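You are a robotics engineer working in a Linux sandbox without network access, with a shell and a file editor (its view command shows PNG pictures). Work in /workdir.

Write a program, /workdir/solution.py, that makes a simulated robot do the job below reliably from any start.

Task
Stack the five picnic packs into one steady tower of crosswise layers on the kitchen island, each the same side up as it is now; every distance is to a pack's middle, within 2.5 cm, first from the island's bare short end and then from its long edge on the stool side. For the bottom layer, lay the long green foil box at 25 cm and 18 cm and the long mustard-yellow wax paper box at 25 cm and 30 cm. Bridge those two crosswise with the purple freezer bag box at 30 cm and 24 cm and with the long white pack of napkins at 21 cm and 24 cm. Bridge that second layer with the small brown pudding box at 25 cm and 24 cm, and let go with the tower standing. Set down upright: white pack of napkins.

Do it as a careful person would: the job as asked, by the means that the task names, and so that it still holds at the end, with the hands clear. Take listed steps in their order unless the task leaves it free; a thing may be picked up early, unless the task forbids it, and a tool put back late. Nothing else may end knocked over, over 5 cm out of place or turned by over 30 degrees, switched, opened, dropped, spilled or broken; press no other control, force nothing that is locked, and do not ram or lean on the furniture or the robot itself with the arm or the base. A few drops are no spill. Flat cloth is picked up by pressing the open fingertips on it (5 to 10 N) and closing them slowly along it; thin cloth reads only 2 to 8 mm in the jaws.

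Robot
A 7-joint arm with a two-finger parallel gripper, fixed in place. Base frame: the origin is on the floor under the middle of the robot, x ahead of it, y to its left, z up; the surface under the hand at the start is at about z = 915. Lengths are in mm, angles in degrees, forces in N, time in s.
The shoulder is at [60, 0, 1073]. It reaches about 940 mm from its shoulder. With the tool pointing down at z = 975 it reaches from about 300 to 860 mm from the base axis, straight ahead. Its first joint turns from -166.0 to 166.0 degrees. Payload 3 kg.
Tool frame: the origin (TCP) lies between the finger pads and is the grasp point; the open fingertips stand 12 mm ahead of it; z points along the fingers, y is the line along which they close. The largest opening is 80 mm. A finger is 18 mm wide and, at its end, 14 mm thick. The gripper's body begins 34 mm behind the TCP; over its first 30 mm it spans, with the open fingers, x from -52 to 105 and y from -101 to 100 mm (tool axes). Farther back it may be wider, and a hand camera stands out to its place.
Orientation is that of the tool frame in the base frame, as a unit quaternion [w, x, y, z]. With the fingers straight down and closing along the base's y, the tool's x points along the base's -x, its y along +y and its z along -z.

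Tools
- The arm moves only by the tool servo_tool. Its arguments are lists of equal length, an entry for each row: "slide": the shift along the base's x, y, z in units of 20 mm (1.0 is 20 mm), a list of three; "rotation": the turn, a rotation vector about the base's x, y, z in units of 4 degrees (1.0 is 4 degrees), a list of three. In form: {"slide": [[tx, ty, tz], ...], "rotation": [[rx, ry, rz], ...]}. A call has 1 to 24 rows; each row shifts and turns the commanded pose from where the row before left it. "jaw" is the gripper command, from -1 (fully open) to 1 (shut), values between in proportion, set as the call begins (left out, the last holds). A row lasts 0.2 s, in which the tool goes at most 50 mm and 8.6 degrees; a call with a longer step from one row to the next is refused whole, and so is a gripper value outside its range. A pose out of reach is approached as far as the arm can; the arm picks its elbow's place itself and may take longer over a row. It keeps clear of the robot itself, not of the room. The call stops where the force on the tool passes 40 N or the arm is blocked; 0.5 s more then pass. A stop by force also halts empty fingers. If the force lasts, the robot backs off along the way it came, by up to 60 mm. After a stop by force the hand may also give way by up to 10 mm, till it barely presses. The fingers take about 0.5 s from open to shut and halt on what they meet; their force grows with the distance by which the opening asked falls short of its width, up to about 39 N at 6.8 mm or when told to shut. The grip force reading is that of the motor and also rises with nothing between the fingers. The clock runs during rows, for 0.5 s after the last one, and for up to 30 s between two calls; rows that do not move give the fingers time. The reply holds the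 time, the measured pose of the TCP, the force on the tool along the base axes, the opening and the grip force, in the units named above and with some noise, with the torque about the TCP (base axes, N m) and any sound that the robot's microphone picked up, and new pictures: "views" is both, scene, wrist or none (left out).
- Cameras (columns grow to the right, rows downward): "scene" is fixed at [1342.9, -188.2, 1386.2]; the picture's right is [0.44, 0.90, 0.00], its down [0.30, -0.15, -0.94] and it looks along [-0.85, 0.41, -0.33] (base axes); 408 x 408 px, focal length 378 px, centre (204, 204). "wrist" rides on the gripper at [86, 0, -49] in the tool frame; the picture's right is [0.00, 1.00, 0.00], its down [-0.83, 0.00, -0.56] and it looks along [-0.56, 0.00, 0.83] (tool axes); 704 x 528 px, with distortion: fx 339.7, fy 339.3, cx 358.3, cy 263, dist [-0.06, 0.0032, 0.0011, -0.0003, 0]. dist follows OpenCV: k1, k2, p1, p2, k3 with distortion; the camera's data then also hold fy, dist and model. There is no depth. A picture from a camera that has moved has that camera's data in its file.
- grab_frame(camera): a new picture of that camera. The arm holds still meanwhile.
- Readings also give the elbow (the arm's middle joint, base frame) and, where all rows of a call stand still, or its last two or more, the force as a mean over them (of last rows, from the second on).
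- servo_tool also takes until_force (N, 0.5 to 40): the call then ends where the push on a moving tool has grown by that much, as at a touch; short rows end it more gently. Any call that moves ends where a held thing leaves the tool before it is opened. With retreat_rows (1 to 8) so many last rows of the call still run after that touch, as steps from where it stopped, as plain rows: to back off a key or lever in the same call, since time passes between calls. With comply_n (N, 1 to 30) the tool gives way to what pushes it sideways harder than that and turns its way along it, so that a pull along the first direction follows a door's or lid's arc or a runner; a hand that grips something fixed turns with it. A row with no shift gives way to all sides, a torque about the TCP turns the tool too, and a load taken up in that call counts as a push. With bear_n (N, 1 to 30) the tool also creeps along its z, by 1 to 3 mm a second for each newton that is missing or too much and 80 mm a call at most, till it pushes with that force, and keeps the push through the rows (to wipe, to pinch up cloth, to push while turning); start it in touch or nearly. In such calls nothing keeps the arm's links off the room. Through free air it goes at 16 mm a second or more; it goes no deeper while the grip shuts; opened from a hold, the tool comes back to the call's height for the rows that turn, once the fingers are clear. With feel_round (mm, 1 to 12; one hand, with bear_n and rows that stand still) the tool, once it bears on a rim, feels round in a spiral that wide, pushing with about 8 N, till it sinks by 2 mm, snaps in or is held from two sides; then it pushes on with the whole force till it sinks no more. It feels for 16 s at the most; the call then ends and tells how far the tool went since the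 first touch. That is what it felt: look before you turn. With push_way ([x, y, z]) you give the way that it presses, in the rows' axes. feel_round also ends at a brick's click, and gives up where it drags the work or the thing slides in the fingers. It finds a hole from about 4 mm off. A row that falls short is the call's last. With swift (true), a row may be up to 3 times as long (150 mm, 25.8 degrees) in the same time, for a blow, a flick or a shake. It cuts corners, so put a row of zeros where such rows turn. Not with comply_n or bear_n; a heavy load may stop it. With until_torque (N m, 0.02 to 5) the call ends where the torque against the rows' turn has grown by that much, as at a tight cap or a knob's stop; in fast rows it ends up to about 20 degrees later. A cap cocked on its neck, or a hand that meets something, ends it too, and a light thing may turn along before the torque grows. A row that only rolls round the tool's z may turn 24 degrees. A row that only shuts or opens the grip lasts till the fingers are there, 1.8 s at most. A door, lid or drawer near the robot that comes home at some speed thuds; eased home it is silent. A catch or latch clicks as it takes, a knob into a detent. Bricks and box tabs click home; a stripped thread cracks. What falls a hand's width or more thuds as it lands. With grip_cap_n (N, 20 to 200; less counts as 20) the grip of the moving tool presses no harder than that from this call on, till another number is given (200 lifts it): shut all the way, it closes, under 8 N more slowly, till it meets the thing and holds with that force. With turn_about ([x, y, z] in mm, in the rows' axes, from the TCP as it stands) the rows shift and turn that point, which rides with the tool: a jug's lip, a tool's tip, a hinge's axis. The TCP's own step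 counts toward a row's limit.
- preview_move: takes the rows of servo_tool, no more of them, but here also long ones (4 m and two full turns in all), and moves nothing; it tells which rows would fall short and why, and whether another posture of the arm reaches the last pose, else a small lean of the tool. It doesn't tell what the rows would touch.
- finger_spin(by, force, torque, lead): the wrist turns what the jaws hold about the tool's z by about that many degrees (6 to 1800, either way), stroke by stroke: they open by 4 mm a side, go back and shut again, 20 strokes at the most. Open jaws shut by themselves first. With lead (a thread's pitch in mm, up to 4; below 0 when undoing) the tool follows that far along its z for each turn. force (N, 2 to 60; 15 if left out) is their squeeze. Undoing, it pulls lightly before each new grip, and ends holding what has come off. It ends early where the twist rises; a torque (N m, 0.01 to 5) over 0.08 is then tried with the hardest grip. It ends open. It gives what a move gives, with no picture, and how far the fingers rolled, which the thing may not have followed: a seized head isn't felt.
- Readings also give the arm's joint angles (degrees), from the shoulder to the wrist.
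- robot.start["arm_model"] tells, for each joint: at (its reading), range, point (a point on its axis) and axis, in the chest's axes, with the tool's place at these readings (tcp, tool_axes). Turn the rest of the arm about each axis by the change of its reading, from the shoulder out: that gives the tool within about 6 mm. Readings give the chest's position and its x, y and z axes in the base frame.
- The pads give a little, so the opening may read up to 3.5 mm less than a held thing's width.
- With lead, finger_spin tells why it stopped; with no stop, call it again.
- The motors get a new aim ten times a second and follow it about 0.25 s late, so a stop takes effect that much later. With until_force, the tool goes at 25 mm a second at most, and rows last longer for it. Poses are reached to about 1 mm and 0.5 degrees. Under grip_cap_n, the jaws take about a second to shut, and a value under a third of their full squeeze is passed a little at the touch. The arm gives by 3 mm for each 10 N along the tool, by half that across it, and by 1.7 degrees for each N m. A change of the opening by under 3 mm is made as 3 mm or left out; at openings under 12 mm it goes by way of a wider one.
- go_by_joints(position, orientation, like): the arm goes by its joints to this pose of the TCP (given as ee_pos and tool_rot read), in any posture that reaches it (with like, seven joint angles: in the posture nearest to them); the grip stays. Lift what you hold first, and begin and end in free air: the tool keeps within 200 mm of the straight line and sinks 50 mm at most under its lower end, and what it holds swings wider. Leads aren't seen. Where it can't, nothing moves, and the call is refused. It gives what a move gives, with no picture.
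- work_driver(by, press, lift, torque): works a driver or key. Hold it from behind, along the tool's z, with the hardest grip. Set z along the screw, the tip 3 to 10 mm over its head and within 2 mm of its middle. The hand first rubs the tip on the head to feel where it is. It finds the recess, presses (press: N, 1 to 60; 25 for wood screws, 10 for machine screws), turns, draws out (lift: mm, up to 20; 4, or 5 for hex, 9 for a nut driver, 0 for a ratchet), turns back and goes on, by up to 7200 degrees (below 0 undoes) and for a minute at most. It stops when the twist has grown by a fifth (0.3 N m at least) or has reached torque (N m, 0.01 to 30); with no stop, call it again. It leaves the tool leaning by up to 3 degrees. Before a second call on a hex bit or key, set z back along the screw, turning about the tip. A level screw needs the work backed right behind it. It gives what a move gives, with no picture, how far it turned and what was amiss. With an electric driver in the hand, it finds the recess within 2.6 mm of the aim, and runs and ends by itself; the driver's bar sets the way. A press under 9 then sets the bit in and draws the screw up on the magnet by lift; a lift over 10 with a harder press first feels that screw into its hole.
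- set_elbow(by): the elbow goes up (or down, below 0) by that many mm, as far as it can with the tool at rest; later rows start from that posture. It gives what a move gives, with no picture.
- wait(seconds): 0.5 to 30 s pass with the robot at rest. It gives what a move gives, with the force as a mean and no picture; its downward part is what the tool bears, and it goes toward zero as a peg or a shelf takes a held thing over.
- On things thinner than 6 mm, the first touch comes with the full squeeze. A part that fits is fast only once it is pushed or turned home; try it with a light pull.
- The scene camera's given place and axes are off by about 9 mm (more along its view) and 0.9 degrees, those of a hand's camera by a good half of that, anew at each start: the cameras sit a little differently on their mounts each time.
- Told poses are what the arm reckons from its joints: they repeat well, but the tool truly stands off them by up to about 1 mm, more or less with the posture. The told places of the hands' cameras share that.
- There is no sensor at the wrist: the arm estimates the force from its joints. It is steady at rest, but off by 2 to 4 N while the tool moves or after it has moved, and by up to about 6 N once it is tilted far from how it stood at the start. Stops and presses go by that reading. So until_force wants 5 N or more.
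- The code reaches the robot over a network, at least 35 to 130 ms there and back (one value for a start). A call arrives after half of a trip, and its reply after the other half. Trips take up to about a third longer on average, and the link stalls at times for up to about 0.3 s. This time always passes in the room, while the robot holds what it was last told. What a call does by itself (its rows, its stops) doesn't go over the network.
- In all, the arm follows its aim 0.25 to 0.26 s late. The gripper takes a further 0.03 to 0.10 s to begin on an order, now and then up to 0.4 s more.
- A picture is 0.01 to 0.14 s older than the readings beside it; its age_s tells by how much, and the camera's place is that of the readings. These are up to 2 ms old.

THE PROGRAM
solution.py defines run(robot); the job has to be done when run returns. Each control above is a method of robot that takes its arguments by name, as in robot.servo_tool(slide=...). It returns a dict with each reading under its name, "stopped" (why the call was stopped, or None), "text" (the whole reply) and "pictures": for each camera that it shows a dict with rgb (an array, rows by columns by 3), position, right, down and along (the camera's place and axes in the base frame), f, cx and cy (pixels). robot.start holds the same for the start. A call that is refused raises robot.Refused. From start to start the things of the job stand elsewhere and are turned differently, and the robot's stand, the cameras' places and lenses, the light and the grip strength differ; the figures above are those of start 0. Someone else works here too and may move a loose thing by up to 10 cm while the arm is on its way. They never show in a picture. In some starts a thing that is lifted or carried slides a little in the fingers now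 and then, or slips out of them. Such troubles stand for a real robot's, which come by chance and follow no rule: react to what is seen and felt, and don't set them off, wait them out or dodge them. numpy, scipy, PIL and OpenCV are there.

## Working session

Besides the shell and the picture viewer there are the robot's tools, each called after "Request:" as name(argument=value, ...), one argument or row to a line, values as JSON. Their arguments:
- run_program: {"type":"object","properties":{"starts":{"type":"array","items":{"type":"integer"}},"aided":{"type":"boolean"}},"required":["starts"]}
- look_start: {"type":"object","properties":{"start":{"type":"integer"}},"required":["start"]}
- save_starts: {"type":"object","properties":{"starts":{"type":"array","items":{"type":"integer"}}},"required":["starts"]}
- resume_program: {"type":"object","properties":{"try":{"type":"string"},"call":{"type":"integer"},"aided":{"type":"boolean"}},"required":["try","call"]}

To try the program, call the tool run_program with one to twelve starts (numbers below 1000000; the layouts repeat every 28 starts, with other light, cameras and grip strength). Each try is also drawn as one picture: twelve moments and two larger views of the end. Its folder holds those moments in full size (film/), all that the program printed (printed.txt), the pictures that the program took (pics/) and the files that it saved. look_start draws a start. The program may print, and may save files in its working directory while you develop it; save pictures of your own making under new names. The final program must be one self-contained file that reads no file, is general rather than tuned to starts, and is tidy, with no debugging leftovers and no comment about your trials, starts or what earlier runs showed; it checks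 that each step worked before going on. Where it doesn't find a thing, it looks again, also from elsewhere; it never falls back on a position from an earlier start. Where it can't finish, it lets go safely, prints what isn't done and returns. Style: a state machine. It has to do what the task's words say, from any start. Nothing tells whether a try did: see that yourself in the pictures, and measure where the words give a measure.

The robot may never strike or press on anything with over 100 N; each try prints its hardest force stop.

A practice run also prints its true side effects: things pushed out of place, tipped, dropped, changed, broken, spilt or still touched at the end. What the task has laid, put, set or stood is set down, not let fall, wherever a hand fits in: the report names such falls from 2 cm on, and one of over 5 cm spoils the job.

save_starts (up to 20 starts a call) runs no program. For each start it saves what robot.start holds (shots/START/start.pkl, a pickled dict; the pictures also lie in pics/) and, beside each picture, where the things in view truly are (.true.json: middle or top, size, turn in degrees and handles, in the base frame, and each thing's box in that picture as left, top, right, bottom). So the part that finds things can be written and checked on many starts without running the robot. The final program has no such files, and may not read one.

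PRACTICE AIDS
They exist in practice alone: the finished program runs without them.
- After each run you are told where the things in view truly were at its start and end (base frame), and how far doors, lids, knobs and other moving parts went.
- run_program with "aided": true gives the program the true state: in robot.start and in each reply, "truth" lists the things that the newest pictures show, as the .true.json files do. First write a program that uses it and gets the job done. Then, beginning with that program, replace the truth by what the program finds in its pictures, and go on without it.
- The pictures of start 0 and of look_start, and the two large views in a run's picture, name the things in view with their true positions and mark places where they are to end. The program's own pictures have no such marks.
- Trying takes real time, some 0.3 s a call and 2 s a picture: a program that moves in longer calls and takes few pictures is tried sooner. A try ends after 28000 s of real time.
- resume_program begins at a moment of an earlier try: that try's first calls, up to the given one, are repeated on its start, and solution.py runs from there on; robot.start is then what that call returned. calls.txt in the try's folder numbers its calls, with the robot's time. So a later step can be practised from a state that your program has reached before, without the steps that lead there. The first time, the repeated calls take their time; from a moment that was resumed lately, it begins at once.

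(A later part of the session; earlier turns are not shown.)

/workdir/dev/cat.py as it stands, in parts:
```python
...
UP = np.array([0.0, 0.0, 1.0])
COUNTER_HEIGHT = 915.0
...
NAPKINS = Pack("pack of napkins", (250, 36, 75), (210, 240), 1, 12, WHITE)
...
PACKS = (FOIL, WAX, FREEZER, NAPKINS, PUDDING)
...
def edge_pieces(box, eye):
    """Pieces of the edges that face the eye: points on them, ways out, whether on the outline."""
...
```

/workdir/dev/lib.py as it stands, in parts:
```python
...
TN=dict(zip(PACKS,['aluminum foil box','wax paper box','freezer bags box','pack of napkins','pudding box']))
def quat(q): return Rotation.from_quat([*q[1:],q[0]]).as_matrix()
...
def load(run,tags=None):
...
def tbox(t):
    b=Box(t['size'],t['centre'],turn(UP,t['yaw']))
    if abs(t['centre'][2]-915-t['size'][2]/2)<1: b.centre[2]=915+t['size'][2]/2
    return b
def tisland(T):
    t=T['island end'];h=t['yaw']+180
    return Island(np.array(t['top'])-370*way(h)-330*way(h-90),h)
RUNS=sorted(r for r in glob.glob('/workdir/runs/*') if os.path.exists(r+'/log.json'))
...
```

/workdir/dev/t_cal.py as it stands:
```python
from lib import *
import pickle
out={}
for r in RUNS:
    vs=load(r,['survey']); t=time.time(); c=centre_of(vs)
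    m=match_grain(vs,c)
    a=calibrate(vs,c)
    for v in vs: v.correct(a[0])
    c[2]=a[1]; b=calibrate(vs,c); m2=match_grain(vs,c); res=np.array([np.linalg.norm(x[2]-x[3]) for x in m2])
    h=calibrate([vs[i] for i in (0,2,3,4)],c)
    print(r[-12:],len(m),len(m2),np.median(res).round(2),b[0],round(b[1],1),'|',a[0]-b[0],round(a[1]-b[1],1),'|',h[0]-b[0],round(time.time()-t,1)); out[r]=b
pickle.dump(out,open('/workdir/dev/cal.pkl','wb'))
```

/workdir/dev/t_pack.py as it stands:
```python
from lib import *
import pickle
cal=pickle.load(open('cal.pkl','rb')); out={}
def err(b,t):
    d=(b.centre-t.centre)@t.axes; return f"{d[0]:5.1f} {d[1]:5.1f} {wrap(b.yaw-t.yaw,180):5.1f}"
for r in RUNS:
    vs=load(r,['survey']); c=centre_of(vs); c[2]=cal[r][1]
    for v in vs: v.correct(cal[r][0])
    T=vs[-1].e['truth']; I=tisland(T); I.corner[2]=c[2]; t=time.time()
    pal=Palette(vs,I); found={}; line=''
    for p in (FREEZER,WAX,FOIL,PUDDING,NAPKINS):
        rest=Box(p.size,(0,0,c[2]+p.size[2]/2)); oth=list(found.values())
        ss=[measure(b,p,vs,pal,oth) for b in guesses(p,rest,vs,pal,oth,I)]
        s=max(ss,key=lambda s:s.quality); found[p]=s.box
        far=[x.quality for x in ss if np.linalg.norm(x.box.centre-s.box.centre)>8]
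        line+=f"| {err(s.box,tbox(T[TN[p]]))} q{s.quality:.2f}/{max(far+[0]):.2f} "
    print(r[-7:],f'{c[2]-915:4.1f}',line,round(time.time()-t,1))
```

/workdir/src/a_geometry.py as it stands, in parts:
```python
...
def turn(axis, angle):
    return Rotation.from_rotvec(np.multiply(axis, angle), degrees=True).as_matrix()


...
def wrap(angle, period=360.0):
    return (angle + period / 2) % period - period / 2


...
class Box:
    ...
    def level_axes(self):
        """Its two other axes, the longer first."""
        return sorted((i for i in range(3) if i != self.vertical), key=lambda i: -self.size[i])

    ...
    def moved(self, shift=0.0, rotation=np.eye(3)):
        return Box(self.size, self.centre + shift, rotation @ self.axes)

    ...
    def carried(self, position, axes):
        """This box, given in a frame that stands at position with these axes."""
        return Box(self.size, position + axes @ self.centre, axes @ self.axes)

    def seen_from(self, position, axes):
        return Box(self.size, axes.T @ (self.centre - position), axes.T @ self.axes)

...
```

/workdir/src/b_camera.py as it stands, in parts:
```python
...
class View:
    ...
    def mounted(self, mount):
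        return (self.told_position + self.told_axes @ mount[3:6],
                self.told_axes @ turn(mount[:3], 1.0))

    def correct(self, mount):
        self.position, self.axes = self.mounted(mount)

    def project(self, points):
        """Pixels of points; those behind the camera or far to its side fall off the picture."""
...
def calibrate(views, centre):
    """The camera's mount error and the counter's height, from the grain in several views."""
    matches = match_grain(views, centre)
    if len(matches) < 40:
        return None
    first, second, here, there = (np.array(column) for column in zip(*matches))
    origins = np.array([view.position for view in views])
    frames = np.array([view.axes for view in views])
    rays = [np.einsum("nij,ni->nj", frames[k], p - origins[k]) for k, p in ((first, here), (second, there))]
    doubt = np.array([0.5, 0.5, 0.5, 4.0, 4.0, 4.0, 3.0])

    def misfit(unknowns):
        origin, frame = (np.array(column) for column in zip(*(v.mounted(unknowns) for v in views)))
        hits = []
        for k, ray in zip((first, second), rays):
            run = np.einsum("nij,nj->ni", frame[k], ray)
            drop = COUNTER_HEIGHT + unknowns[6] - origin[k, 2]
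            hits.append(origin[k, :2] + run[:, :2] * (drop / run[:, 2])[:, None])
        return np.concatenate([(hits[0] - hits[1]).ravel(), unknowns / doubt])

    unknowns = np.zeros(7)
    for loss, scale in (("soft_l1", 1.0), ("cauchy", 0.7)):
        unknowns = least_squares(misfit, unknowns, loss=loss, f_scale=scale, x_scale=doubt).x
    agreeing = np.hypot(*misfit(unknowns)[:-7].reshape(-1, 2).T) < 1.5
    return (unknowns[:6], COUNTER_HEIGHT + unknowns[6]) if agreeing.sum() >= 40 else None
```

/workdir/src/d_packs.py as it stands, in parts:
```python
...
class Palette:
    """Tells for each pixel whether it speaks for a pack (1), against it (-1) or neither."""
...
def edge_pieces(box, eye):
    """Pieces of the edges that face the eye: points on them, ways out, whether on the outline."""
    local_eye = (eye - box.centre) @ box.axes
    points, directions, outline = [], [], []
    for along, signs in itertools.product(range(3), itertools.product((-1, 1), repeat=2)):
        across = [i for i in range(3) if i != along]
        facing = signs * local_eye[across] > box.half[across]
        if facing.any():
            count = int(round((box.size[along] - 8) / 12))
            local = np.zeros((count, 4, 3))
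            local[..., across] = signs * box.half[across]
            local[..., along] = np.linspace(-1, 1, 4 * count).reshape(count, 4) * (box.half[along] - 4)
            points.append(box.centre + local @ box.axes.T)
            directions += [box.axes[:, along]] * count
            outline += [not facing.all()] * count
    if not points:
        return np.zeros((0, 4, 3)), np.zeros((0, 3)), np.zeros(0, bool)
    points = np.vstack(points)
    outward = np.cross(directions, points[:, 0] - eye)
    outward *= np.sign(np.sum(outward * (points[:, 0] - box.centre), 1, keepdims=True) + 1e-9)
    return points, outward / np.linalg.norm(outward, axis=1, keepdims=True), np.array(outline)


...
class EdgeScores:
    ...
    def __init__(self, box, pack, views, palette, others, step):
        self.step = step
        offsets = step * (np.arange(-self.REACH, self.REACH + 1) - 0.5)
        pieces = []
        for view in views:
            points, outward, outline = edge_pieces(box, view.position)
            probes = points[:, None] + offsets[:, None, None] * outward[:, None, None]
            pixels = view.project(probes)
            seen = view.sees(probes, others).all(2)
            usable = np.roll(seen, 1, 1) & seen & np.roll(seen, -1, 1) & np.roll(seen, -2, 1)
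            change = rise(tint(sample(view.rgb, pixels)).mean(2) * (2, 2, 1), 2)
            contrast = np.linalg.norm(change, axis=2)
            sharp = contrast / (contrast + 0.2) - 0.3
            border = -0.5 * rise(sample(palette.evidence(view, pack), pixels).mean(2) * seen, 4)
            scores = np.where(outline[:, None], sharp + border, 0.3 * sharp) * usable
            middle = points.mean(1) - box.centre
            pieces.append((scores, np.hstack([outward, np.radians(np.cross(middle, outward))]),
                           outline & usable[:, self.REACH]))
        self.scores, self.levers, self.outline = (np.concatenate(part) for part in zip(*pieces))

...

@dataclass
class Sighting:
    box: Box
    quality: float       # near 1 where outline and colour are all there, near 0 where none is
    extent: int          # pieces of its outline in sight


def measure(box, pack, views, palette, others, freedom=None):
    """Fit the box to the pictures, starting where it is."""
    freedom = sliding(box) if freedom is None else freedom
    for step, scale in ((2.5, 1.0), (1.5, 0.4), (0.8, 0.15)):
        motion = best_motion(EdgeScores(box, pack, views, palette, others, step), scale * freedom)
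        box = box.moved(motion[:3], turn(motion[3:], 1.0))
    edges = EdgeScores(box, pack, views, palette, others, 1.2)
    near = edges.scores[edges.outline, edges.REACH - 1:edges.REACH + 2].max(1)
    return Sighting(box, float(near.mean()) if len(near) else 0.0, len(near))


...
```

```bash
cd /workdir && python - <<'EOF'
s=open('src/d_packs.py').read()
s=s.replace("""    points, directions, outline = [], [], []""","""    points, axes, outline = [], [], []""")
s=s.replace("""            directions += [box.axes[:, along]] * count""","""            axes += [along] * count""")
s=s.replace("""        return np.zeros((0, 4, 3)), np.zeros((0, 3)), np.zeros(0, bool)""","""        return np.zeros((0, 4, 3)), np.zeros((0, 3)), np.zeros(0, int), np.zeros(0, bool)""")
s=s.replace("np.cross(directions, points[:, 0] - eye)","np.cross(box.axes.T[axes], points[:, 0] - eye)")
s=s.replace("""    return points, outward / np.linalg.norm(outward, axis=1, keepdims=True), np.array(outline)""","""    outward /= np.linalg.norm(outward, axis=1, keepdims=True)
    return points, outward, np.array(axes), np.array(outline)""")
s=s.replace("points, outward, outline = edge_pieces","points, outward, axes, outline = edge_pieces")
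s=s.replace("""                           outline & usable[:, self.REACH]))
        self.scores, self.levers, self.outline =""","""                           axes, outline & usable[:, self.REACH]))
        self.scores, self.levers, self.axes, self.outline =""")
a=s.index("@dataclass\nclass Sighting"); b=s.index("def measure(")
s=s[:a]+'''@dataclass
class Sighting:
    """A fitted box and how well its outline shows: near 1 clearly, near 0 not, None if hidden."""
    box: Box
    sides: float
    ends: float

    @property
    def quality(self):
        return min(self.sides or 0.0, self.ends or 0.0)


'''+s[b:]
s=s.replace("""    near = edges.scores[edges.outline, edges.REACH - 1:edges.REACH + 2].max(1)
    return Sighting(box, float(near.mean()) if len(near) else 0.0, len(near))""","""    near = edges.scores[:, edges.REACH - 1:edges.REACH + 2].max(1)
    lengthwise = edges.axes == box.level_axes[0]
    groups = near[edges.outline & lengthwise], near[edges.outline & ~lengthwise]
    return Sighting(box, *(float(group.mean()) if len(group) > 1 else None for group in groups))""")
open('src/d_packs.py','w').write(s)
s=open('src/b_camera.py').read()
s=s.replace("doubt = np.array([0.5, 0.5, 0.5, 4.0, 4.0, 4.0, 3.0])","doubt = np.array([0.5, 0.5, 0.5, 4.0, 4.0, 8.0, 0.5])")
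open('src/b_camera.py','w').write(s)
EOF
cd dev && python t_cal.py | cut -c1-110 && python t_pack.py && cat > t_close.py <<'EOF'
from lib import *
import pickle
cal=pickle.load(open('cal.pkl','rb')); rng=np.random.default_rng(1)
def err(b,t):
    d=(b.centre-t.centre)@t.axes; return f"{d[0]:5.1f} {d[1]:5.1f} {wrap(b.yaw-t.yaw,180):5.1f}"
f=lambda x:' -- ' if x is None else f'{x:.2f}'
for r in RUNS[:7]:
    vs=load(r); 
    for v in vs: v.correct(cal[r][0])
    I=tisland(vs[5].e['truth']); I.corner[2]=cal[r][1]; pal=Palette(vs[:6],I); line=''
    for v in vs[6:]:
        tag,_,n=v.e['tag'].partition(' ')
        if tag not in('hover200','hover110','hover45','placed'): continue
        p=[p for p in PACKS if TN[p]==n][0]; T=v.e['truth']; t=tbox(T[n])
        oth=[tbox(T[TN[q]]) for q in PACKS if q!=p]
        b=t.moved(np.r_[rng.normal(size=2)*4,0],turn(UP,rng.normal()*1.5)); t0=time.time()
        s=measure(b,p,[v],pal,oth); dt=time.time()-t0
        w=measure(t.moved(t.axes[:,0]*55*rng.choice([-1,1])),p,[v],pal,oth)
        if tag=='hover200': print(line); line=r[-7:]+' '+n[:6]
        line+=f" | {err(s.box,t)} {f(s.sides)} {f(s.ends)} ({f(w.ends)})"
    print(line)
print(dt)
EOF
python t_close.py
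```

```text
s/005_start0 666 681 0.28 [-0.85  0.03  0.23 -2.58  1.74 -6.79] 916.2 | [ 0.01  0.    0.01 -0.07  0.16 -0.38] 
s/006_start1 645 585 0.42 [ 0.14  0.33 -0.03 -1.79 -0.24 19.27] 910.9 | [ 0.01 -0.01  0.01  0.09  0.18 -0.3 ] 
/006_start10 730 694 0.28 [ 0.11 -0.01 -0.1  -2.01 -1.72  6.17] 915.0 | [ 0.    0.    0.   -0.02  0.01 -0.01] 
/006_start15 635 603 0.56 [-0.01 -0.15 -0.21  8.48  0.68  4.62] 916.2 | [-0.01  0.01  0.   -0.08 -0.06 -0.12] 
/006_start18 704 623 0.4 [ 0.08 -0.27  0.77  1.6  -1.23 11.65] 914.9 | [-0.03 -0.02 -0.    0.22 -0.32 -0.11] 0
/006_start20 630 612 0.37 [-0.22  0.41 -0.05  4.6   3.49  1.89] 915.7 | [ 0.   -0.01 -0.01  0.1  -0.02  0.04] 
s/006_start6 694 726 0.3 [ 0.32 -0.35 -0.65  1.91 -6.18 -3.11] 914.5 | [ 0.01  0.   -0.   -0.    0.12 -0.09] 0
/009_start58 625 662 0.56 [ 0.17 -0.07 -0.38  1.85  2.78 -5.94] 913.6 | [ 0.    0.01 -0.02 -0.01  0.1  -0.22] 
/009_start59 693 685 0.3 [-0.02 -0.06  0.24 -1.22 -3.04 -0.42] 915.0 | [ 0.    0.    0.   -0.02  0.04  0.23] -
/009_start60 664 671 0.27 [ 0.16 -0.03 -0.18  3.74  5.25 -2.49] 916.8 | [-0.02  0.01  0.   -0.06 -0.15 -0.17] 
/009_start61 698 713 0.47 [ 0.14  0.34  0.21  0.25 -1.56 -2.38] 913.5 | [-0.   -0.01  0.    0.15  0.05 -0.51] 
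/009_start63 599 594 0.45 [-0.04  0.15 -0.15 -1.7  -1.56  1.71] 914.8 | [ 0.02  0.   -0.    0.04  0.34 -0.1 ] 
/009_start64 614 608 0.34 [-0.45  0.04  0.6   1.86  5.7  -1.02] 915.4 | [-0.02  0.   -0.   -0.   -0.18 -0.18] 
/009_start65 644 695 0.4 [ 0.17 -0.23 -0.28 -0.29  2.35 -6.68] 912.9 | [-0.01  0.   -0.   -0.02 -0.12  0.18] -
/009_start67 608 709 0.35 [ 0.37 -0.47 -0.4  -1.95 -3.99 -8.3 ] 914.6 | [ 0.01  0.02  0.01 -0.16  0.13 -0.29] 
/009_start68 664 643 0.28 [ 0.71  0.37 -0.19 -0.27  4.23  6.38] 915.5 | [-0.01 -0.    0.    0.02 -0.06  0.09] 
/009_start69 618 623 0.33 [-0.3  -0.12  0.43 -3.38 -1.4  -2.05] 916.6 | [-0.01 -0.   -0.    0.   -0.05 -0.03] 
/009_start70 672 670 0.32 [ 0.85  0.48 -0.59  2.3  -0.69  0.88] 914.6 | [ 0.    0.01 -0.   -0.06 -0.01 -0.06] 
/009_start72 664 641 0.38 [ 0.12  0.27 -0.2  -0.35  2.79  2.2 ] 914.6 | [-0.01  0.   -0.   -0.03 -0.05  0.24] 
_start0  1.2 |   0.3  -0.8   0.4 q1.11/0.00 |   1.1  -0.6  -0.0 q1.18/0.07 |   1.5  -0.6  -0.0 q1.02/0.00 |  -0.6  -1.8   0.2 q0.89/0.00 |   1.6   0.7  -0.0 q1.07/0.18  4.0
_start1 -4.1 |  -0.0   1.6   0.4 q1.11/0.00 |  -1.8  -0.6   0.0 q1.09/0.04 |  -1.2  -1.3   0.0 q0.98/0.00 |  -0.1   0.7   0.1 q1.00/0.00 |  -1.3   0.9  -0.0 q1.09/0.14  3.9
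start10 -0.0 |  -0.3   0.5   0.1 q0.85/0.00 |  -0.8  -0.7   0.0 q1.21/0.00 |  -0.6  -0.7   0.3 q1.13/0.00 |  -0.1   0.3   0.3 q0.86/0.00 |   0.0  -0.2   0.0 q0.80/0.08  3.9
start15  1.2 |  -0.3   0.3   0.3 q1.06/0.03 |  -1.8  -1.0  -0.1 q1.15/0.03 |  -1.3  -1.5  -0.0 q1.10/0.06 |  -0.7   0.1  -0.3 q0.96/0.00 |  -2.0  -1.6   0.8 q0.73/0.23  3.9
start18 -0.1 |   0.7   1.2   0.4 q0.72/0.00 |  -3.0   0.5   0.1 q1.13/0.00 |  -2.8   0.8  -0.1 q1.05/0.00 |   0.8   2.7   0.5 q0.70/0.00 |  -1.9  -0.0  -0.9 q0.61/0.17  3.9
start20  0.7 |  -0.8  -1.7   0.5 q0.77/0.16 |   0.2  -0.8   0.1 q1.05/0.00 |  -0.0  -1.0   0.0 q1.06/0.01 |  -1.3  -1.2   0.1 q0.88/0.00 |   0.7  -0.9  -0.0 q0.92/0.17  4.1
_start6 -0.5 |   0.1  -0.7   0.2 q1.15/0.00 |   0.4   0.0  -0.0 q1.19/0.06 |   0.7   0.1  -0.1 q1.12/0.42 |   0.2  -0.8   0.8 q0.95/0.00 |   0.3   0.6  -0.0 q1.02/0.15  3.9
start58 -1.4 |  -0.7   1.1   0.5 q1.02/0.00 |  -2.0  -1.4   0.3 q1.13/0.00 |  -0.9  -1.7   0.0 q1.08/0.34 |  -0.7   0.4   0.1 q0.97/0.00 |  -2.4  -0.7   0.4 q0.40/0.21  3.8
start59  0.0 |   0.3   0.2   0.5 q1.06/0.00 |  -0.4  -0.9   0.2 q1.17/0.00 |   0.7  -0.1   0.3 q1.15/0.07 |  -0.2  -0.3   0.4 q0.81/0.00 |  -0.2   1.0   0.1 q0.78/0.17  4.0
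start60  1.8 |  -1.3   0.4   0.5 q0.96/0.00 |  -1.4  -1.8   0.0 q1.12/0.01 |  -0.6  -1.3   0.0 q1.06/0.03 |  -0.6   0.7   0.1 q1.02/0.00 |   0.5  -1.3  -0.2 q0.47/0.16  4.2
start61 -1.5 |   1.7  -0.7   0.3 q1.10/0.00 |  -0.3   0.3   0.2 q1.18/0.01 |   0.1   0.9  -0.0 q1.11/0.00 |   1.5  -1.3   0.1 q0.90/0.00 |   1.5   2.6   0.0 q0.95/0.11  4.1
start63 -0.2 |   0.6   0.5  -0.0 q1.09/0.00 |  -0.8  -0.3   0.0 q1.17/0.02 |  -0.4   0.8   0.0 q1.10/0.02 |   1.0   0.7   0.0 q0.84/0.00 |   0.0   0.6  -0.0 q1.04/0.20  4.1
start64  0.4 |  -1.1   0.2   0.0 q1.06/0.00 |  -1.4  -0.5   0.0 q1.18/0.00 |  -0.2  -1.4  -0.0 q1.15/0.08 |  -1.0   0.8   0.7 q0.96/0.00 |   0.3  -1.0   0.0 q0.79/0.15  4.0
start65 -2.1 |  -0.5   1.5   0.3 q1.07/0.00 |  -2.1  -0.6  -0.1 q1.11/0.00 |  -2.1  -1.6  -0.0 q0.95/0.00 |  -0.4  -0.1   0.8 q0.84/0.00 |   0.1  -0.2  -0.0 q0.70/0.12  4.0
start67 -0.4 |   0.9  -0.0   0.4 q0.97/0.13 |  -1.2  -0.3  -0.0 q1.05/0.00 |  -1.2   0.3   0.0 q1.08/0.02 |   0.3   0.6   1.1 q0.81/0.00 |   0.3   0.8  -0.4 q0.75/0.17  4.2
start68  0.5 |  -0.3  -0.9   0.6 q0.93/0.08 |   0.6  -1.2   0.2 q1.14/0.00 |   1.0  -1.5   0.0 q1.07/0.00 |  -0.8  -1.6   0.2 q0.96/0.00 |   0.6  -0.6  -0.1 q1.12/0.14  4.3
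start69  1.6 |  -0.3  -0.9   0.5 q1.11/0.00 |  -0.4  -0.6   0.0 q1.06/0.00 |  -0.0  -0.8   0.0 q1.07/0.00 |  -0.2  -0.8   0.5 q0.93/0.00 |   1.0  -0.4  -0.0 q1.09/0.01  4.3
start70 -0.4 |   0.5   0.6   0.1 q0.95/0.00 |  -2.4   0.5   0.2 q0.97/0.00 |  -1.0   1.7  -0.0 q1.04/0.00 |   1.5   1.0   0.1 q0.83/0.00 |  -1.2   1.4   0.0 q0.82/0.06  4.1
start72 -0.4 |  -0.6  -0.2   0.4 q0.82/0.21 |  -1.0  -0.5  -0.0 q1.12/0.00 |  -0.7   0.2   0.0 q1.08/0.21 |   0.3  -0.1   0.2 q0.75/0.00 |  -0.1   0.0   0.0 q0.72/0.15  4.1

_start0 alumin |   1.5  -0.8   0.0 1.38 1.39 (-0.17) |   1.0  -0.9   0.0 1.40 1.44 (-0.17) |   0.7  -0.7   0.0 1.42 1.46 (1.43) |   2.3  -0.5   0.2 1.36 1.34 (1.35)
_start0 wax pa |   0.9  -0.6   0.1 1.39 1.46 (-0.03) |   1.0  -0.8   0.0 1.42 1.49 (0.07) |   1.4  -0.2   0.1 1.45 1.54 (1.50) |   1.2  -0.6   0.1 1.40 1.42 (1.40)
_start0 freeze |  -0.6  -0.6  -0.0 1.25 1.32 (0.49) |  -0.0  -0.6  -0.0 1.47 1.41 (0.26) |   0.5  -0.2   0.0 1.49 1.50 (1.51) |   0.8  -0.7   0.1 1.41 0.98 (-0.20)
_start0 pack o |   4.6  -0.0  -0.1 1.41 1.42 (1.43) |   4.5  -0.4  -0.0 1.34 0.66 (-0.24) |   4.0  -0.3  -0.1 1.43 1.38 (1.31) |  -0.8  -1.1  -0.1 1.39 0.98 (-0.23)
_start0 puddin |  -0.1  -1.2   0.3 1.18 0.90 (0.67) |  -0.8  -0.8  -0.1 1.20 1.04 (-0.17) |  -0.7  -1.0  -0.0 1.29 1.00 (0.30) |  11.5 -15.0   0.6 0.31 0.56 (0.30)

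_start1 alumin |   3.4  -1.1  -0.1 1.35 1.36 (-0.18) |   4.0  -0.8  -0.0 1.36 1.43 (-0.13) |   6.5  -1.0  -0.3 1.40 1.44 ( -- ) |   2.6  -0.5  -0.1 1.35 1.38 (-0.05)
_start1 wax pa |   0.9  -0.1   0.1 1.39 1.50 (-0.06) |   2.8   0.1   0.2 1.45 1.48 (0.00) |   5.6  -0.2   0.1 1.47 1.54 (1.55) |   0.9  -0.9   0.0 1.43 1.41 (-0.07)
_start1 freeze |  -3.3  -0.1  -0.1 1.34 1.00 (0.20) |  -5.0  -0.0   0.0 1.46 1.48 (0.06) |   4.4  -1.7   0.3 0.98  --  (-0.03) |  -5.0  -0.4  -0.3 1.45 1.40 (-0.17)
_start1 pack o |   3.1  -0.1  -0.2 1.40 1.33 (-0.22) |   5.6  -0.1  -0.7 1.25 0.62 (-0.06) |  -7.0  -2.4  -0.1 0.94  --  (0.15) |   0.0  -0.2   0.3 1.39 1.23 (0.05)
_start1 puddin |  -1.8   0.5   0.1 1.30 1.11 (-0.08) |  -2.9   0.5  -0.6 1.33 1.14 (0.68) |  -3.2   0.3  -0.9 1.17 1.13 (0.39) |   0.9   1.2  -0.4 1.29 0.45 (0.48)

start10 alumin |   0.5  -1.2  -0.1 1.34 1.32 (-0.25) |  -1.3  -0.8  -0.1 1.38 1.36 (-0.22) |  -1.1  -1.0   0.2 1.39 1.42 ( -- ) |   2.0  -0.6   0.2 1.33 1.29 (-0.13)
start10 wax pa |  -0.0  -1.2   0.0 1.40 1.47 (-0.24) |  -0.5  -0.9   0.2 1.43 1.46 (0.02) |  -9.5  -1.8   0.2 1.32  --  (0.44) |  -0.2  -1.1   0.1 1.42 1.39 (-0.17)
start10 freeze |  -1.3   0.2  -0.1 1.41 1.40 (-0.26) |  -1.7   0.6  -0.3 1.46 1.49 (1.47) |  -2.4   0.9   0.1 1.40 1.16 (-0.15) |  -4.0   0.3  -0.5 1.45 1.42 (-0.25)
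start10 pack o |   2.7  -0.8  -0.1 1.44 1.22 (-0.22) |   2.7  -0.8  -0.2 1.20 0.98 (-0.26) |   4.2  -0.1  -0.4 1.29  --  ( -- ) |  -0.6   0.3  -0.1 1.37 1.15 (0.19)
start10 puddin |  -1.0   0.4  -1.0 1.19 1.21 (0.45) |  -0.9   0.4  -1.0 1.22 1.20 (0.45) |  -0.9   0.3  -0.6 1.23 1.18 (0.48)
start10 puddin |  -1.0   0.1  -0.9 1.27 1.24 (-0.06) |  -0.7   0.4   0.2 1.28 1.23 (0.79) |  -0.4   0.4  -0.7 1.28 1.22 (-0.05)
start10 puddin |  -0.8   0.3  -1.0 1.28 1.22 (0.79) |  -0.7   0.5  -0.1 1.29 1.20 (-0.05) |  -0.8   0.2  -0.2 1.29 1.19 (0.59)

start15 alumin |  -2.4  -1.1  -0.3 1.36 1.31 (-0.20) |  -2.0  -0.7  -0.3 1.37 1.28 (-0.06) |  -3.9  -0.7  -0.3 1.39 1.22 (1.19) |  -0.2  -1.4  -0.3 1.36 1.32 (-0.21)
start15 wax pa |  -1.0  -1.1  -0.2 1.37 1.48 (-0.09) |  -2.8  -0.7  -0.1 1.43 1.51 (-0.10) |  -4.1  -0.9  -0.3 1.47 1.52 ( -- ) |  -0.9  -1.1   0.1 1.41 1.41 (-0.12)
start15 freeze |  -0.6   0.3  -0.2 1.45 1.37 (1.33) |   0.5   0.5  -0.1 1.47 1.49 (1.50) |   0.7   0.8  -0.3 1.17 1.10 (0.91)
start15 freeze |  -1.5   0.1  -0.4 1.43 1.41 (1.41) |  -0.4   0.5  -0.4 1.46 1.22 (-0.04) |   1.1   0.8  -0.4 1.50 1.53 (1.52) |  -3.4  -0.1  -0.1 1.45 1.43 (-0.22)
start15 pack o |   0.9  -1.0  -0.2 1.41 1.36 (-0.14) |   1.0  -0.6  -0.5 1.31 0.56 (-0.27) |  -3.8  -1.0   0.1 1.32  --  ( -- ) |   7.6  -0.8   0.2 1.40 1.18 (-0.26)
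start15 puddin |  -0.5   0.6   0.4 1.26 0.89 (-0.04) |   0.3   0.9   0.2 1.31 0.99 (0.58) |   0.7   1.2   0.4 1.31 1.06 (1.09) |   0.9   0.4  -0.5 1.22 0.64 (0.39)

start18 alumin |  -2.3   0.6   0.1 1.36 1.30 (-0.13) |  -2.4   0.3  -0.1 1.32 1.30 (1.26) |  -4.2   0.2  -0.1 1.30 1.20 ( -- ) |  -0.4   0.6  -0.0 1.35 1.28 (-0.09)

start20 alumin |   3.9  -0.9   0.1 1.38 1.35 (-0.06) |   1.5  -0.8  -0.0 1.41 1.46 (-0.00) |   1.9  -0.8  -0.1 1.41 1.49 (1.48) |   3.0  -0.6  -0.2 1.34 1.35 (-0.05)
start20 wax pa |   1.5  -1.1  -0.0 1.36 1.43 (0.23) |   0.8  -1.0  -0.2 1.42 1.49 (-0.19) |   2.2  -1.0  -0.0 1.49  --  (0.08) |   2.2  -1.2  -0.4 1.41 1.39 (-0.19)
start20 freeze |  -1.6  -0.5  -0.0 1.40 1.32 (-0.06) |  -2.0  -0.5   0.2 1.45 1.23 (1.22) |  -3.2  -0.2  -0.3 1.43 1.49 (1.50) |  -2.7  -0.4   0.1 1.42 1.40 (0.11)
start20 pack o |   4.3  -0.8  -0.0 1.40 1.35 (-0.27) |   3.4  -0.9  -0.2 1.28 0.78 (0.06) |   6.9  -2.4  -0.4 1.30 1.32 (1.30) |   7.9   4.2  -0.2 0.67 0.99 (-0.18)
start20 puddin |  -0.2  -0.8   0.2 1.16 1.12 (0.62) |  -0.7  -0.7  -0.4 1.20 1.22 (1.21) |  -0.6   0.1   0.5 1.28 1.27 (0.40)
start20 puddin |  -1.0  18.4  -0.2 0.59 0.74 (0.32) |  -1.4  18.5  -0.4 0.61 0.73 (0.09) |  -1.4  18.7   0.2 0.61 0.73 (0.33)
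start20 puddin |  -1.8  18.0  -1.3 0.64 0.72 (0.32) |  -1.1  18.2  -0.6 0.63 0.73 (0.32) |  -1.3  18.5  -0.2 0.61 0.71 (0.31)

_start6 alumin |   3.2  -0.7   0.1 1.33 1.23 (0.46) |   1.7  -0.5  -0.0 1.26 1.28 (-0.09) |   3.1  -0.5  -0.1 1.22 1.20 (0.03) |   3.4   0.1  -0.1 1.34 1.31 (-0.20)
_start6 wax pa |   0.8  -0.6  -0.1 1.35 1.48 (-0.17) |   1.4  -0.5  -0.1 1.46 1.52 (-0.10) |   2.5  -0.8  -0.0 1.48 1.47 (1.53) |   0.7  -0.7  -0.1 1.41 1.38 (-0.18)
_start6 freeze |  -0.6  -0.5  -0.3 1.36 1.38 (0.17) |  -2.4  -0.2  -0.1 1.38 1.48 (-0.03) |  -3.6  -0.4  -0.0 1.37 1.19 (1.21) |   1.8  -0.8   0.2 1.42 0.92 (-0.25)
_start6 pack o |   4.4  -0.0   0.1 1.44 1.34 (-0.28) |   4.9  -0.4  -0.1 1.22 0.39 (-0.13) |  -4.4   0.1   0.1 1.27  --  (0.05) |  -0.5  -0.9  -0.0 1.39 0.78 (-0.26)
_start6 puddin |  -0.5  -0.7   0.2 1.31 1.06 (-0.08) |  -0.7  -0.6  -0.3 1.30 1.15 (1.13) |   0.1  -1.0   0.4 1.30 1.17 (0.82) |   1.1   1.3  -1.7 1.30 0.74 (0.19)
0.0239107608795166
```

```bash
cd /workdir && python - <<'EOF'
s=open('src/b_camera.py').read()
a=s.index("    doubt = np.array([0.5")
s=s[:a]+'''    doubt = np.array([0.5, 0.5, 0.5, 4.0, 4.0, 8.0, 5.0])

    def misfit(unknowns):
        origin, frame = (np.array(column) for column in zip(*(v.mounted(unknowns) for v in views)))
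        height = COUNTER_HEIGHT + unknowns[6:].sum()
        hits = []
        for k, ray in zip((first, second), rays):
            run = np.einsum("nij,nj->ni", frame[k], ray)
            hits.append(origin[k, :2] + run[:, :2] * ((height - origin[k, 2]) / run[:, 2])[:, None])
        return np.concatenate([(hits[0] - hits[1]).ravel(), unknowns / doubt[:len(unknowns)]])

    def solve(unknowns, loss):
        return least_squares(misfit, unknowns, loss=loss, f_scale=0.7, x_scale=doubt[:len(unknowns)]).x

    unknowns = solve(solve(np.zeros(7), "soft_l1"), "cauchy")
    if abs(unknowns[6]) < 8:  # closer to the told height than the pictures can tell
        unknowns = solve(unknowns[:6], "cauchy")
    agreeing = np.hypot(*misfit(unknowns)[:-len(unknowns)].reshape(-1, 2).T) < 1.5
    return (unknowns[:6], COUNTER_HEIGHT + unknowns[6:].sum()) if agreeing.sum() >= 40 else None
'''
open('src/b_camera.py','w').write(s)
EOF
cd dev && cat >> lib.py <<'EOF'
def draw(v,boxes,cols=((0,0,255),(0,255,0),(255,0,0),(0,255,255),(255,0,255)),text=''):
    im=v.rgb[:,:,::-1].copy()
    for b,c in zip(boxes,itertools.cycle(cols)):
        P=edge_pieces(b,v.position)[0].reshape(-1,3)
        for x in v.project(P): cv2.circle(im,(int(round(x[0])),int(round(x[1]))),1,c,-1)
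    cv2.putText(im,text,(5,20),0,0.6,(0,255,0),2)
    return im
def sheet(ims,cols,scale,out='/workdir/dev/m.png'):
    ims=[cv2.resize(i,None,fx=scale,fy=scale,interpolation=cv2.INTER_AREA) for i in ims]
    while len(ims)%cols: ims.append(ims[0]*0)
    cv2.imwrite(out,np.vstack([np.hstack(ims[i:i+cols]) for i in range(0,len(ims),cols)]))
EOF
python t_cal.py | cut -c1-80 | head -7 && python t_pack.py | cut -c1-170 && python t_close.py | grep -E "start1 |start20" && cat > t_hand.py <<'EOF'
from lib import *
import pickle
cal=pickle.load(open('cal.pkl','rb')); rng=np.random.default_rng(1)
f=lambda x:' -- ' if x is None else f'{x:.2f}'
ims=[]
for r in RUNS[:7]:
    vs=load(r); 
    for v in vs: v.correct(cal[r][0])
    I=tisland(vs[5].e['truth']); I.corner[2]=cal[r][1]; pal=Palette(vs[:6],I); line=''
    for v in vs[6:]:
        tag,_,n=v.e['tag'].partition(' ')
        if tag not in('down','lift','carried','placed'): continue
        p=[p for p in PACKS if TN[p]==n][0]; T=v.e['truth']; t=tbox(T[n]); R=quat(v.e['q']); ee=np.array(v.e['ee'])
        oth=[tbox(T[TN[q]]) for q in PACKS if q!=p]
        if tag=='placed':
            if p==NAPKINS and r.endswith('20'): ims.append(draw(v,[t,measure(t,p,[v],pal,oth).box]))
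            continue
        if tag=='down': g=t.seen_from(ee,R); print(line); line=r[-7:]+' '+n[:6]
        b=g.carried(ee,R)
        fr=np.array([[*(R[:,2]*10),0,0,0],[*(R[:,1]*2),0,0,0],[*(R[:,0]*3),0,0,0],[0,0,0,*(R[:,1]*4)],[0,0,0,*(R[:,2]*1)]])
        s=measure(b,p,[v],pal,oth,fr); d=s.box.centre-t.centre
        pitch=np.degrees(np.arcsin(s.box.axes[2,0]))
        line+=f" | {d@t.axes[:,0]:5.1f} {d@t.axes[:,1]:5.1f} {d[2]:5.1f} {pitch:5.1f}/{T[n]['tilt']:2.0f} {f(s.sides)} {f(s.ends)}"
        if (s.sides or 0)<0.9 and len(ims)<6: ims.append(draw(v,[b,s.box],text=r[-7:]+tag))
    print(line)
sheet(ims,3,0.75)
EOF
python t_hand.py
```

```text
s/005_start0 666 681 0.28 [-0.87  0.03  0.23 -2.57  1.53 -5.91] 915.0 | [ 0.01 -
s/006_start1 645 575 0.52 [ 0.2   0.35 -0.03 -1.87  0.49 16.31] 915.0 | [ 0.   -
/006_start10 730 695 0.29 [ 0.11 -0.01 -0.1  -2.01 -1.71  6.14] 915.0 | [ 0.   -
/006_start15 635 609 0.58 [-0.02 -0.15 -0.22  8.53  0.51  5.46] 915.0 | [-0.02  
/006_start18 704 623 0.39 [ 0.08 -0.27  0.77  1.6  -1.21 11.59] 915.0 | [-0.03 -
/006_start20 630 612 0.36 [-0.23  0.41 -0.05  4.62  3.37  2.36] 915.0 | [ 0.01 -
s/006_start6 694 726 0.31 [ 0.33 -0.35 -0.65  1.89 -6.09 -3.49] 915.0 | [ 0.01  
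_start0  0.0 |   0.6  -0.6   0.3 q1.11/0.00 |   0.8  -0.6  -0.0 q1.18/0.31 |   1.3  -0.6   0.0 q1.02/0.00 |  -0.3  -1.6   0.7 q0.90/0.00 |   2.1   0.9  -0.1 q1.05/0.19  4
_start1  0.0 |  -0.5   0.3   0.4 q1.11/0.00 |  -0.7  -1.2   0.1 q1.10/0.42 |  -0.0  -1.3   0.0 q0.97/0.00 |  -0.6  -0.0  -0.4 q1.00/0.00 |  -0.8   0.2  -0.0 q1.06/0.13  3
start10  0.0 |  -0.4   0.5   0.2 q0.85/0.00 |  -0.8  -0.7   0.0 q1.21/0.00 |  -1.1  -1.0   0.1 q1.13/0.00 |   0.0   0.5   0.4 q0.87/0.00 |  -0.1  -0.2   0.0 q0.80/0.09  3
start15  0.0 |  -0.3   0.8   0.2 q1.06/0.04 |  -2.0  -1.0  -0.1 q1.15/0.04 |  -1.6  -1.5  -0.0 q1.10/0.04 |  -0.9   0.8   0.4 q0.98/0.00 |  -2.1  -1.6   0.8 q0.73/0.23  3
start18  0.0 |   0.6   1.1   0.8 q0.71/0.18 |  -3.0   0.5   0.1 q1.13/0.00 |  -2.9   0.8  -0.1 q1.05/0.00 |   0.8   2.6   0.4 q0.70/0.00 |  -1.8  -0.0  -0.8 q0.61/0.16  4
start20  0.0 |  -0.8  -1.6   0.4 q0.77/0.15 |   0.3  -0.5  -0.0 q1.04/0.00 |  -0.1  -1.0   0.0 q1.06/0.02 |  -0.8  -1.3   0.2 q0.88/0.00 |   0.3  -0.6   0.2 q0.90/0.17  4
_start6  0.0 |   0.2  -1.0   0.1 q1.15/0.00 |   0.3   0.0   0.0 q1.19/0.06 |   0.8   0.3   0.0 q1.12/0.40 |   0.2  -0.9   1.1 q0.95/0.00 |   0.3   0.2  -0.2 q1.00/0.14  4
start58  0.0 |  -0.8   0.8   0.6 q1.02/0.00 |  -1.5  -1.4   0.3 q1.13/0.00 |  -0.5  -1.3   0.2 q1.08/0.00 |  -0.5  -0.0  -0.0 q0.97/0.00 |  -3.0  -1.0   0.5 q0.34/0.11  3
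start59  0.0 |   0.8   0.3   0.3 q1.06/0.00 |  -0.5  -0.9   0.2 q1.17/0.00 |   0.7  -0.0   0.3 q1.15/0.07 |  -0.2  -0.3   0.5 q0.81/0.00 |  -0.3   1.0   0.1 q0.77/0.16  3
start60  0.0 |  -0.9   0.9   0.2 q0.97/0.00 |  -1.6  -1.4  -0.1 q1.12/0.00 |  -1.1  -1.6   0.1 q1.06/0.00 |  -0.5   0.9   0.8 q1.01/0.00 |  -0.2  -1.3  -0.3 q0.47/0.17  3
start61  0.0 |   1.0  -1.4   0.5 q1.09/0.00 |  -0.0   0.0   0.3 q1.18/0.01 |   1.0   0.9   0.0 q1.11/0.00 |   1.4  -1.5  -0.0 q0.90/0.00 |   1.5   2.6  -0.0 q0.91/0.10  3
start63  0.0 |   0.5   0.4  -0.0 q1.09/0.00 |  -0.7  -0.7   0.2 q1.17/0.04 |   0.1   0.8   0.0 q1.09/0.00 |   0.9   0.6  -0.2 q0.84/0.00 |   0.0   0.5  -0.0 q1.04/0.20  3
start64  0.0 |  -1.2   0.2   0.0 q1.06/0.00 |  -1.4  -0.5   0.0 q1.18/0.00 |  -0.3  -1.4   0.0 q1.15/0.04 |  -1.0   0.9   0.6 q0.96/0.00 |   0.1  -1.0  -0.0 q0.80/0.15  3
start65  0.0 |  -0.6   0.8   0.3 q1.07/0.00 |  -1.8  -0.9  -0.0 q1.12/0.00 |  -1.6  -1.6   0.0 q0.94/0.00 |  -0.5  -0.3   0.0 q0.85/0.00 |   0.3  -0.7  -0.1 q0.69/0.11  3
start67  0.0 |   0.9  -0.2   0.4 q0.97/0.13 |  -1.1  -0.3  -0.0 q1.05/0.00 |  -1.1   0.3  -0.0 q1.08/0.02 |   0.3   0.6   0.9 q0.81/0.00 |   0.3   0.8  -0.5 q0.75/0.17  3
start68  0.0 |  -0.2  -0.5   0.4 q0.94/0.00 |   0.5  -1.3   0.3 q1.14/0.00 |   1.0  -1.5   0.0 q1.08/0.02 |  -0.5  -1.3  -0.0 q0.97/0.00 |  -0.7  -0.5  -0.1 q1.07/0.16  3
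start69  0.0 |  -0.3  -0.4   0.4 q1.11/0.00 |  -0.9  -0.8   0.3 q1.06/0.00 |  -0.1  -0.8   0.0 q1.09/0.04 |  -0.3  -0.7   0.9 q0.92/0.00 |   0.8   0.4  -0.0 q1.11/0.01  4
start70  0.0 |   0.4   0.5   0.1 q0.95/0.00 |  -2.0   0.3   0.1 q0.98/0.00 |  -1.1   1.7   0.0 q1.04/0.00 |   1.3   0.8  -0.0 q0.83/0.00 |  -1.1   1.4  -0.0 q0.82/0.06  3
start72  0.0 |  -0.7  -0.3   0.3 q0.82/0.21 |  -1.1  -0.3   0.0 q1.12/0.01 |  -0.0   0.2   0.0 q1.08/0.22 |   0.1  -0.2   0.6 q0.75/0.00 |  -0.3   0.0   0.0 q0.72/0.15  3
_start1 alumin |   1.0  -1.1  -0.1 1.37 1.33 (-0.20) |   0.6  -0.8   0.0 1.37 1.41 (1.45) |   0.5  -0.7   0.2 1.37 1.44 ( -- ) |   1.4  -0.5  -0.1 1.39 1.38 (-0.10)
_start1 wax pa |   0.5  -0.3  -0.0 1.37 1.51 (-0.02) |   0.6   0.1   0.2 1.46 1.50 (-0.01) |  -0.4  -0.1   0.2 1.49 1.48 (1.52) |   1.1  -0.9   0.0 1.39 1.39 (-0.07)
_start1 freeze |  -2.0   0.1  -0.0 1.37 1.01 (0.17) |  -2.2   0.1   0.1 1.43 1.47 (-0.01) |   2.0  -0.1   0.1 1.39  --  (0.04) |  -4.1  -0.4  -0.3 1.43 1.40 (-0.20)
_start1 pack o |   2.6  -0.1  -0.2 1.42 1.32 (-0.20) |   2.6  -0.2  -0.2 1.21 0.67 (-0.01) |  -4.6  -1.4  -0.1 1.21  --  (-0.00) |  -0.9  -0.1   0.3 1.37 1.23 (0.18)
_start1 puddin |  -1.2   0.4  -0.1 1.34 1.14 (-0.08) |  -1.3   0.4  -0.0 1.38 1.18 (0.68) |  -2.1   0.0  -0.1 1.21 1.17 (0.33) |   0.8   1.2  -0.8 1.31 0.56 (0.60)
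start20 alumin |   4.0  -1.1  -0.1 1.38 1.37 (-0.06) |   2.7  -0.8  -0.0 1.39 1.45 (-0.00) |   2.1  -0.8  -0.2 1.39 1.47 (1.48) |   3.2  -0.6  -0.1 1.34 1.35 (-0.05)
start20 wax pa |   1.3  -1.1  -0.1 1.36 1.43 (0.23) |   2.0  -1.0  -0.3 1.43 1.52 (-0.22) |   2.0  -1.0  -0.0 1.48  --  (0.07) |   1.8  -1.2  -0.4 1.41 1.39 (-0.19)
start20 freeze |  -1.8  -0.5   0.0 1.39 1.32 (-0.09) |  -2.2  -0.5   0.2 1.44 1.21 (1.25) |  -2.9  -0.2  -0.2 1.42 1.53 (1.53) |  -2.9  -0.4   0.1 1.42 1.44 (0.14)
start20 pack o |   4.8  -1.0  -0.1 1.41 1.34 (-0.28) |   4.2  -1.0  -0.3 1.27 0.78 (-0.01) |   7.2  -2.4  -0.2 1.27 1.31 (1.29) |   8.1   4.0  -0.1 0.67 0.99 (-0.16)
start20 puddin |  -0.2  -0.8   0.2 1.16 1.11 (0.62) |  -0.0  -0.6  -0.6 1.19 1.23 (1.22) |  -0.8   0.2   0.4 1.28 1.28 (0.37)
start20 puddin |  -1.1  18.1  -0.3 0.60 0.73 (0.32) |  -1.4  18.4  -0.5 0.61 0.72 (0.06) |  -1.4  18.4  -0.2 0.63 0.72 (0.29)
start20 puddin |  -1.6  17.9  -1.0 0.65 0.73 (0.35) |  -1.4  18.0  -0.3 0.63 0.72 (0.33) |  -1.3  18.3   0.2 0.61 0.71 (0.31)

_start0 alumin |   0.1  -1.2  -2.0   0.9/ 0 1.09  --  |   0.4  -0.5  -1.2  -0.8/ 0 1.38  --  |  -0.2  -0.7  -1.3  -0.6/ 0 1.32  -- 
_start0 wax pa |   0.1   1.1  -6.0   3.8/ 0 0.97  --  |  -0.0  -0.8   0.1  -2.2/ 0 1.45  --  |  -0.4  -0.9  -1.3  -0.1/ 1 1.44  -- 
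_start0 freeze |  -0.1  -0.4  -1.1   0.1/ 0 1.14  --  |  -0.4  -0.5   5.4   6.1/ 0 1.50  --  |  -0.3  -0.6   5.9   5.8/ 0 1.48  -- 
_start0 pack o |   0.4  -0.7  -5.9   1.5/ 0 1.18  --  |  -0.0   0.0  -4.7  -0.3/ 0 1.21  --  |  -1.4  -0.9  -4.1   0.1/ 1 1.29  -- 
_start0 puddin |   1.6  -0.7  -2.3  -1.2/ 0 0.55 0.95 |   3.7  -0.9  -9.6   0.8/ 0  --  1.28 |   3.8   0.8  -8.8  -0.3/ 0  --  1.12

_start1 alumin |  -0.4  -0.2 -25.6  -3.0/ 0 0.06  --  |   0.3   0.7  -1.6  -1.1/ 0 0.94  --  |   0.2   0.7   0.5  -0.0/ 1  --   -- 
_start1 wax pa |  -0.5  -0.9  -3.1   8.3/ 0 0.50 0.25 |  -0.8   1.0  -5.2   8.7/ 0 0.57 0.36 |  -1.9   1.6  -5.6   7.5/ 0 0.63 0.55
_start1 freeze |   0.3  -0.1 -36.4   3.7/ 0 0.06  --  |   0.2   1.5  -2.2   1.0/ 0  --   --  |   0.5   1.0  -1.1   0.6/ 0  --   -- 
_start1 pack o |  -0.3   0.7 -24.2  -8.2/ 0 0.20  --  |   0.1   1.5  -1.9  -0.4/ 0 1.19  --  |   1.1  -0.9  -2.8  -0.4/ 1 1.21  -- 
_start1 puddin |  -0.3  -0.1   4.2  -0.3/ 0  --  1.10 |  -3.7  -0.2   6.4   0.4/ 0  --  1.20 |  -1.5  -0.1  12.7   0.2/ 0  --  1.01

start10 alumin |  -0.3  -1.7   1.3  -1.6/ 0 1.14  --  |   0.3  -1.9   0.2  -1.7/ 0 1.29  --  |  -0.3  -1.4   1.1  -2.4/ 0 1.08  -- 
start10 wax pa |  -0.2  -1.5  -0.4   0.2/ 0 1.42  --  |  -0.3  -1.0  -0.7   0.2/ 0 1.44  --  |  -0.2  -0.7  -1.7  -0.2/ 0 1.46  -- 
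start10 freeze |   0.4  -0.9  -1.7   0.7/ 0 1.29  --  |  -0.2  -1.5  -1.9   1.5/ 1 0.83  --  |  -0.3   0.4   0.8   2.4/ 0 1.37  -- 
start10 pack o |  -0.3  -0.8  -2.7  -1.1/ 0 1.24  --  |   0.6  -0.2  -4.0  -0.6/ 0 1.30  --  |   0.9  -0.2  -5.5  -1.2/ 0 1.32  -- 
start10 puddin |   0.3   0.6  -2.5   0.2/ 0 1.30 1.25 |   1.4  -0.2  -4.9  -0.1/ 0 1.23 1.22
start10 puddin |   0.8   0.2  -3.2   0.1/ 0 1.30 1.21 |   0.3   0.3  -2.0   0.0/ 0 1.28 1.21
start10 puddin |   0.8   0.1  -3.2   0.2/ 0 1.30 1.20 |   0.6   0.4  -2.6  -0.5/ 0 1.26 1.16

start15 alumin |  -0.0  -0.1  -2.3   1.9/ 0 1.47  --  |   0.4  -0.6   0.1  -1.0/ 0 1.47  --  |   0.5  -1.0  -0.6  -0.1/ 1 1.49  -- 
start15 wax pa |   0.2  -0.6  -2.3   1.0/ 0 1.25  --  |   0.6   0.2  -0.7  -0.3/ 0 1.44  --  |   1.1  -0.6  -0.7  -0.5/ 0 1.41  -- 
start15 freeze |   1.7  -0.1  -1.4  -0.5/ 0  --  1.54 |   2.0   0.9  -0.8  -2.4/ 3 1.31 1.36 | -14.5 -22.2  56.4   3.6/ 0 0.76 -0.03
start15 freeze |   0.0   1.2  -1.4  -0.5/ 0  --   --  |   0.6   0.3  -0.6  -0.4/ 0 1.50  --  |   0.3   1.3  -0.5  -0.0/ 0 1.46  -- 
start15 pack o |  -0.4  -0.5  -4.3  -0.3/ 0 1.36  --  |   0.1  -0.8  -4.9   0.1/ 0 1.27  --  |   0.7  -0.5  -4.9   0.2/ 0 1.12  -- 
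start15 puddin |   2.2   1.0  -2.9  -0.8/ 0 1.24 1.13 |   5.7   0.4 -11.2  -0.1/ 0  --  1.35 |   4.3   0.4  -2.8  -0.4/ 1  --  0.87

start18 alumin |  -0.0  -0.0  -0.8  -0.1/ 0  --   --  |   0.6  -0.7  -1.3  -0.2/ 0  --   --  |   0.5   0.1  -1.3  -0.7/ 1  --   -- 

start20 alumin |  -0.3  -0.8 -10.1   7.5/ 0 0.94  --  |  -0.6  -0.8  -0.3  -2.2/ 0 1.39  --  |   1.3  -1.2   0.8  -2.8/ 0 1.32  -- 
start20 wax pa |   0.3  -0.5  -3.4   2.6/ 0 1.27  --  |   0.1  -1.1  -2.5   0.1/ 0 1.49  --  |   0.6  -1.8  -2.9   0.3/ 0 1.43  -- 
start20 freeze |   0.7  -0.5  -8.6 -13.5/ 0 0.51 0.26 |  -0.1  -0.5  -9.3 -12.5/ 0 0.87 0.26 |   0.4  -1.4  -7.1 -11.2/ 0 0.91 0.23
start20 pack o |  -0.1  -0.1  -5.5   1.4/ 0 1.25  --  |  -0.4   0.1 -14.4  -0.2/ 1 1.34  --  |   0.3   1.7 -12.0  -0.6/ 1 1.13  -- 
start20 puddin |   1.3  -0.6  -3.9   0.5/ 0 0.92 1.36 |   6.3  -0.4 -17.7  -0.8/ 0  --  1.22 | -27.5 -50.9 166.0   4.2/90  --  0.39
start20 puddin |  -1.4   2.2 -24.1   1.0/90 0.44 0.83 |  -1.2   2.3 -25.9   1.2/90 0.40 0.82
start20 puddin |  -1.3  -4.4  19.5   1.9/90 0.75 0.69 |  -1.2  -4.5  19.5   1.8/90 0.76 0.69

_start6 alumin |   0.2  -0.3   1.6  -2.3/ 0 1.32  --  |   0.1  -0.6  -1.7  -0.1/ 0 1.33  --  |  -0.3  -0.6  -1.0  -0.4/ 0 1.35  -- 
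_start6 wax pa |   0.1  -0.8  -1.1  -0.3/ 0 1.45  --  |   0.4  -0.2   3.3  -3.6/ 0 1.42  --  |  -0.6  -0.1   3.9  -4.3/ 0 1.37  -- 
_start6 freeze |  -0.3  -0.4  -0.6   0.7/ 0 1.56  --  |   0.0   0.1  -2.6   0.7/ 1 1.41  --  |   0.5   0.5  -2.6  -0.1/ 0 1.47  -- 
_start6 pack o |  -0.2   0.2  -6.4   1.8/ 0 1.27  --  |  -0.0   0.2  -5.3  -0.4/ 0 1.36  --  |  -0.0  -0.7  -5.8  -0.6/ 0 1.49  -- 
_start6 puddin |  -2.3  -1.0  -4.8  -1.3/ 0  --  1.19 |  -3.1  -0.7  -5.6  -1.3/ 1  --  1.24 |  -2.8  -1.6   8.1  -0.9/ 0  --  1.20
```

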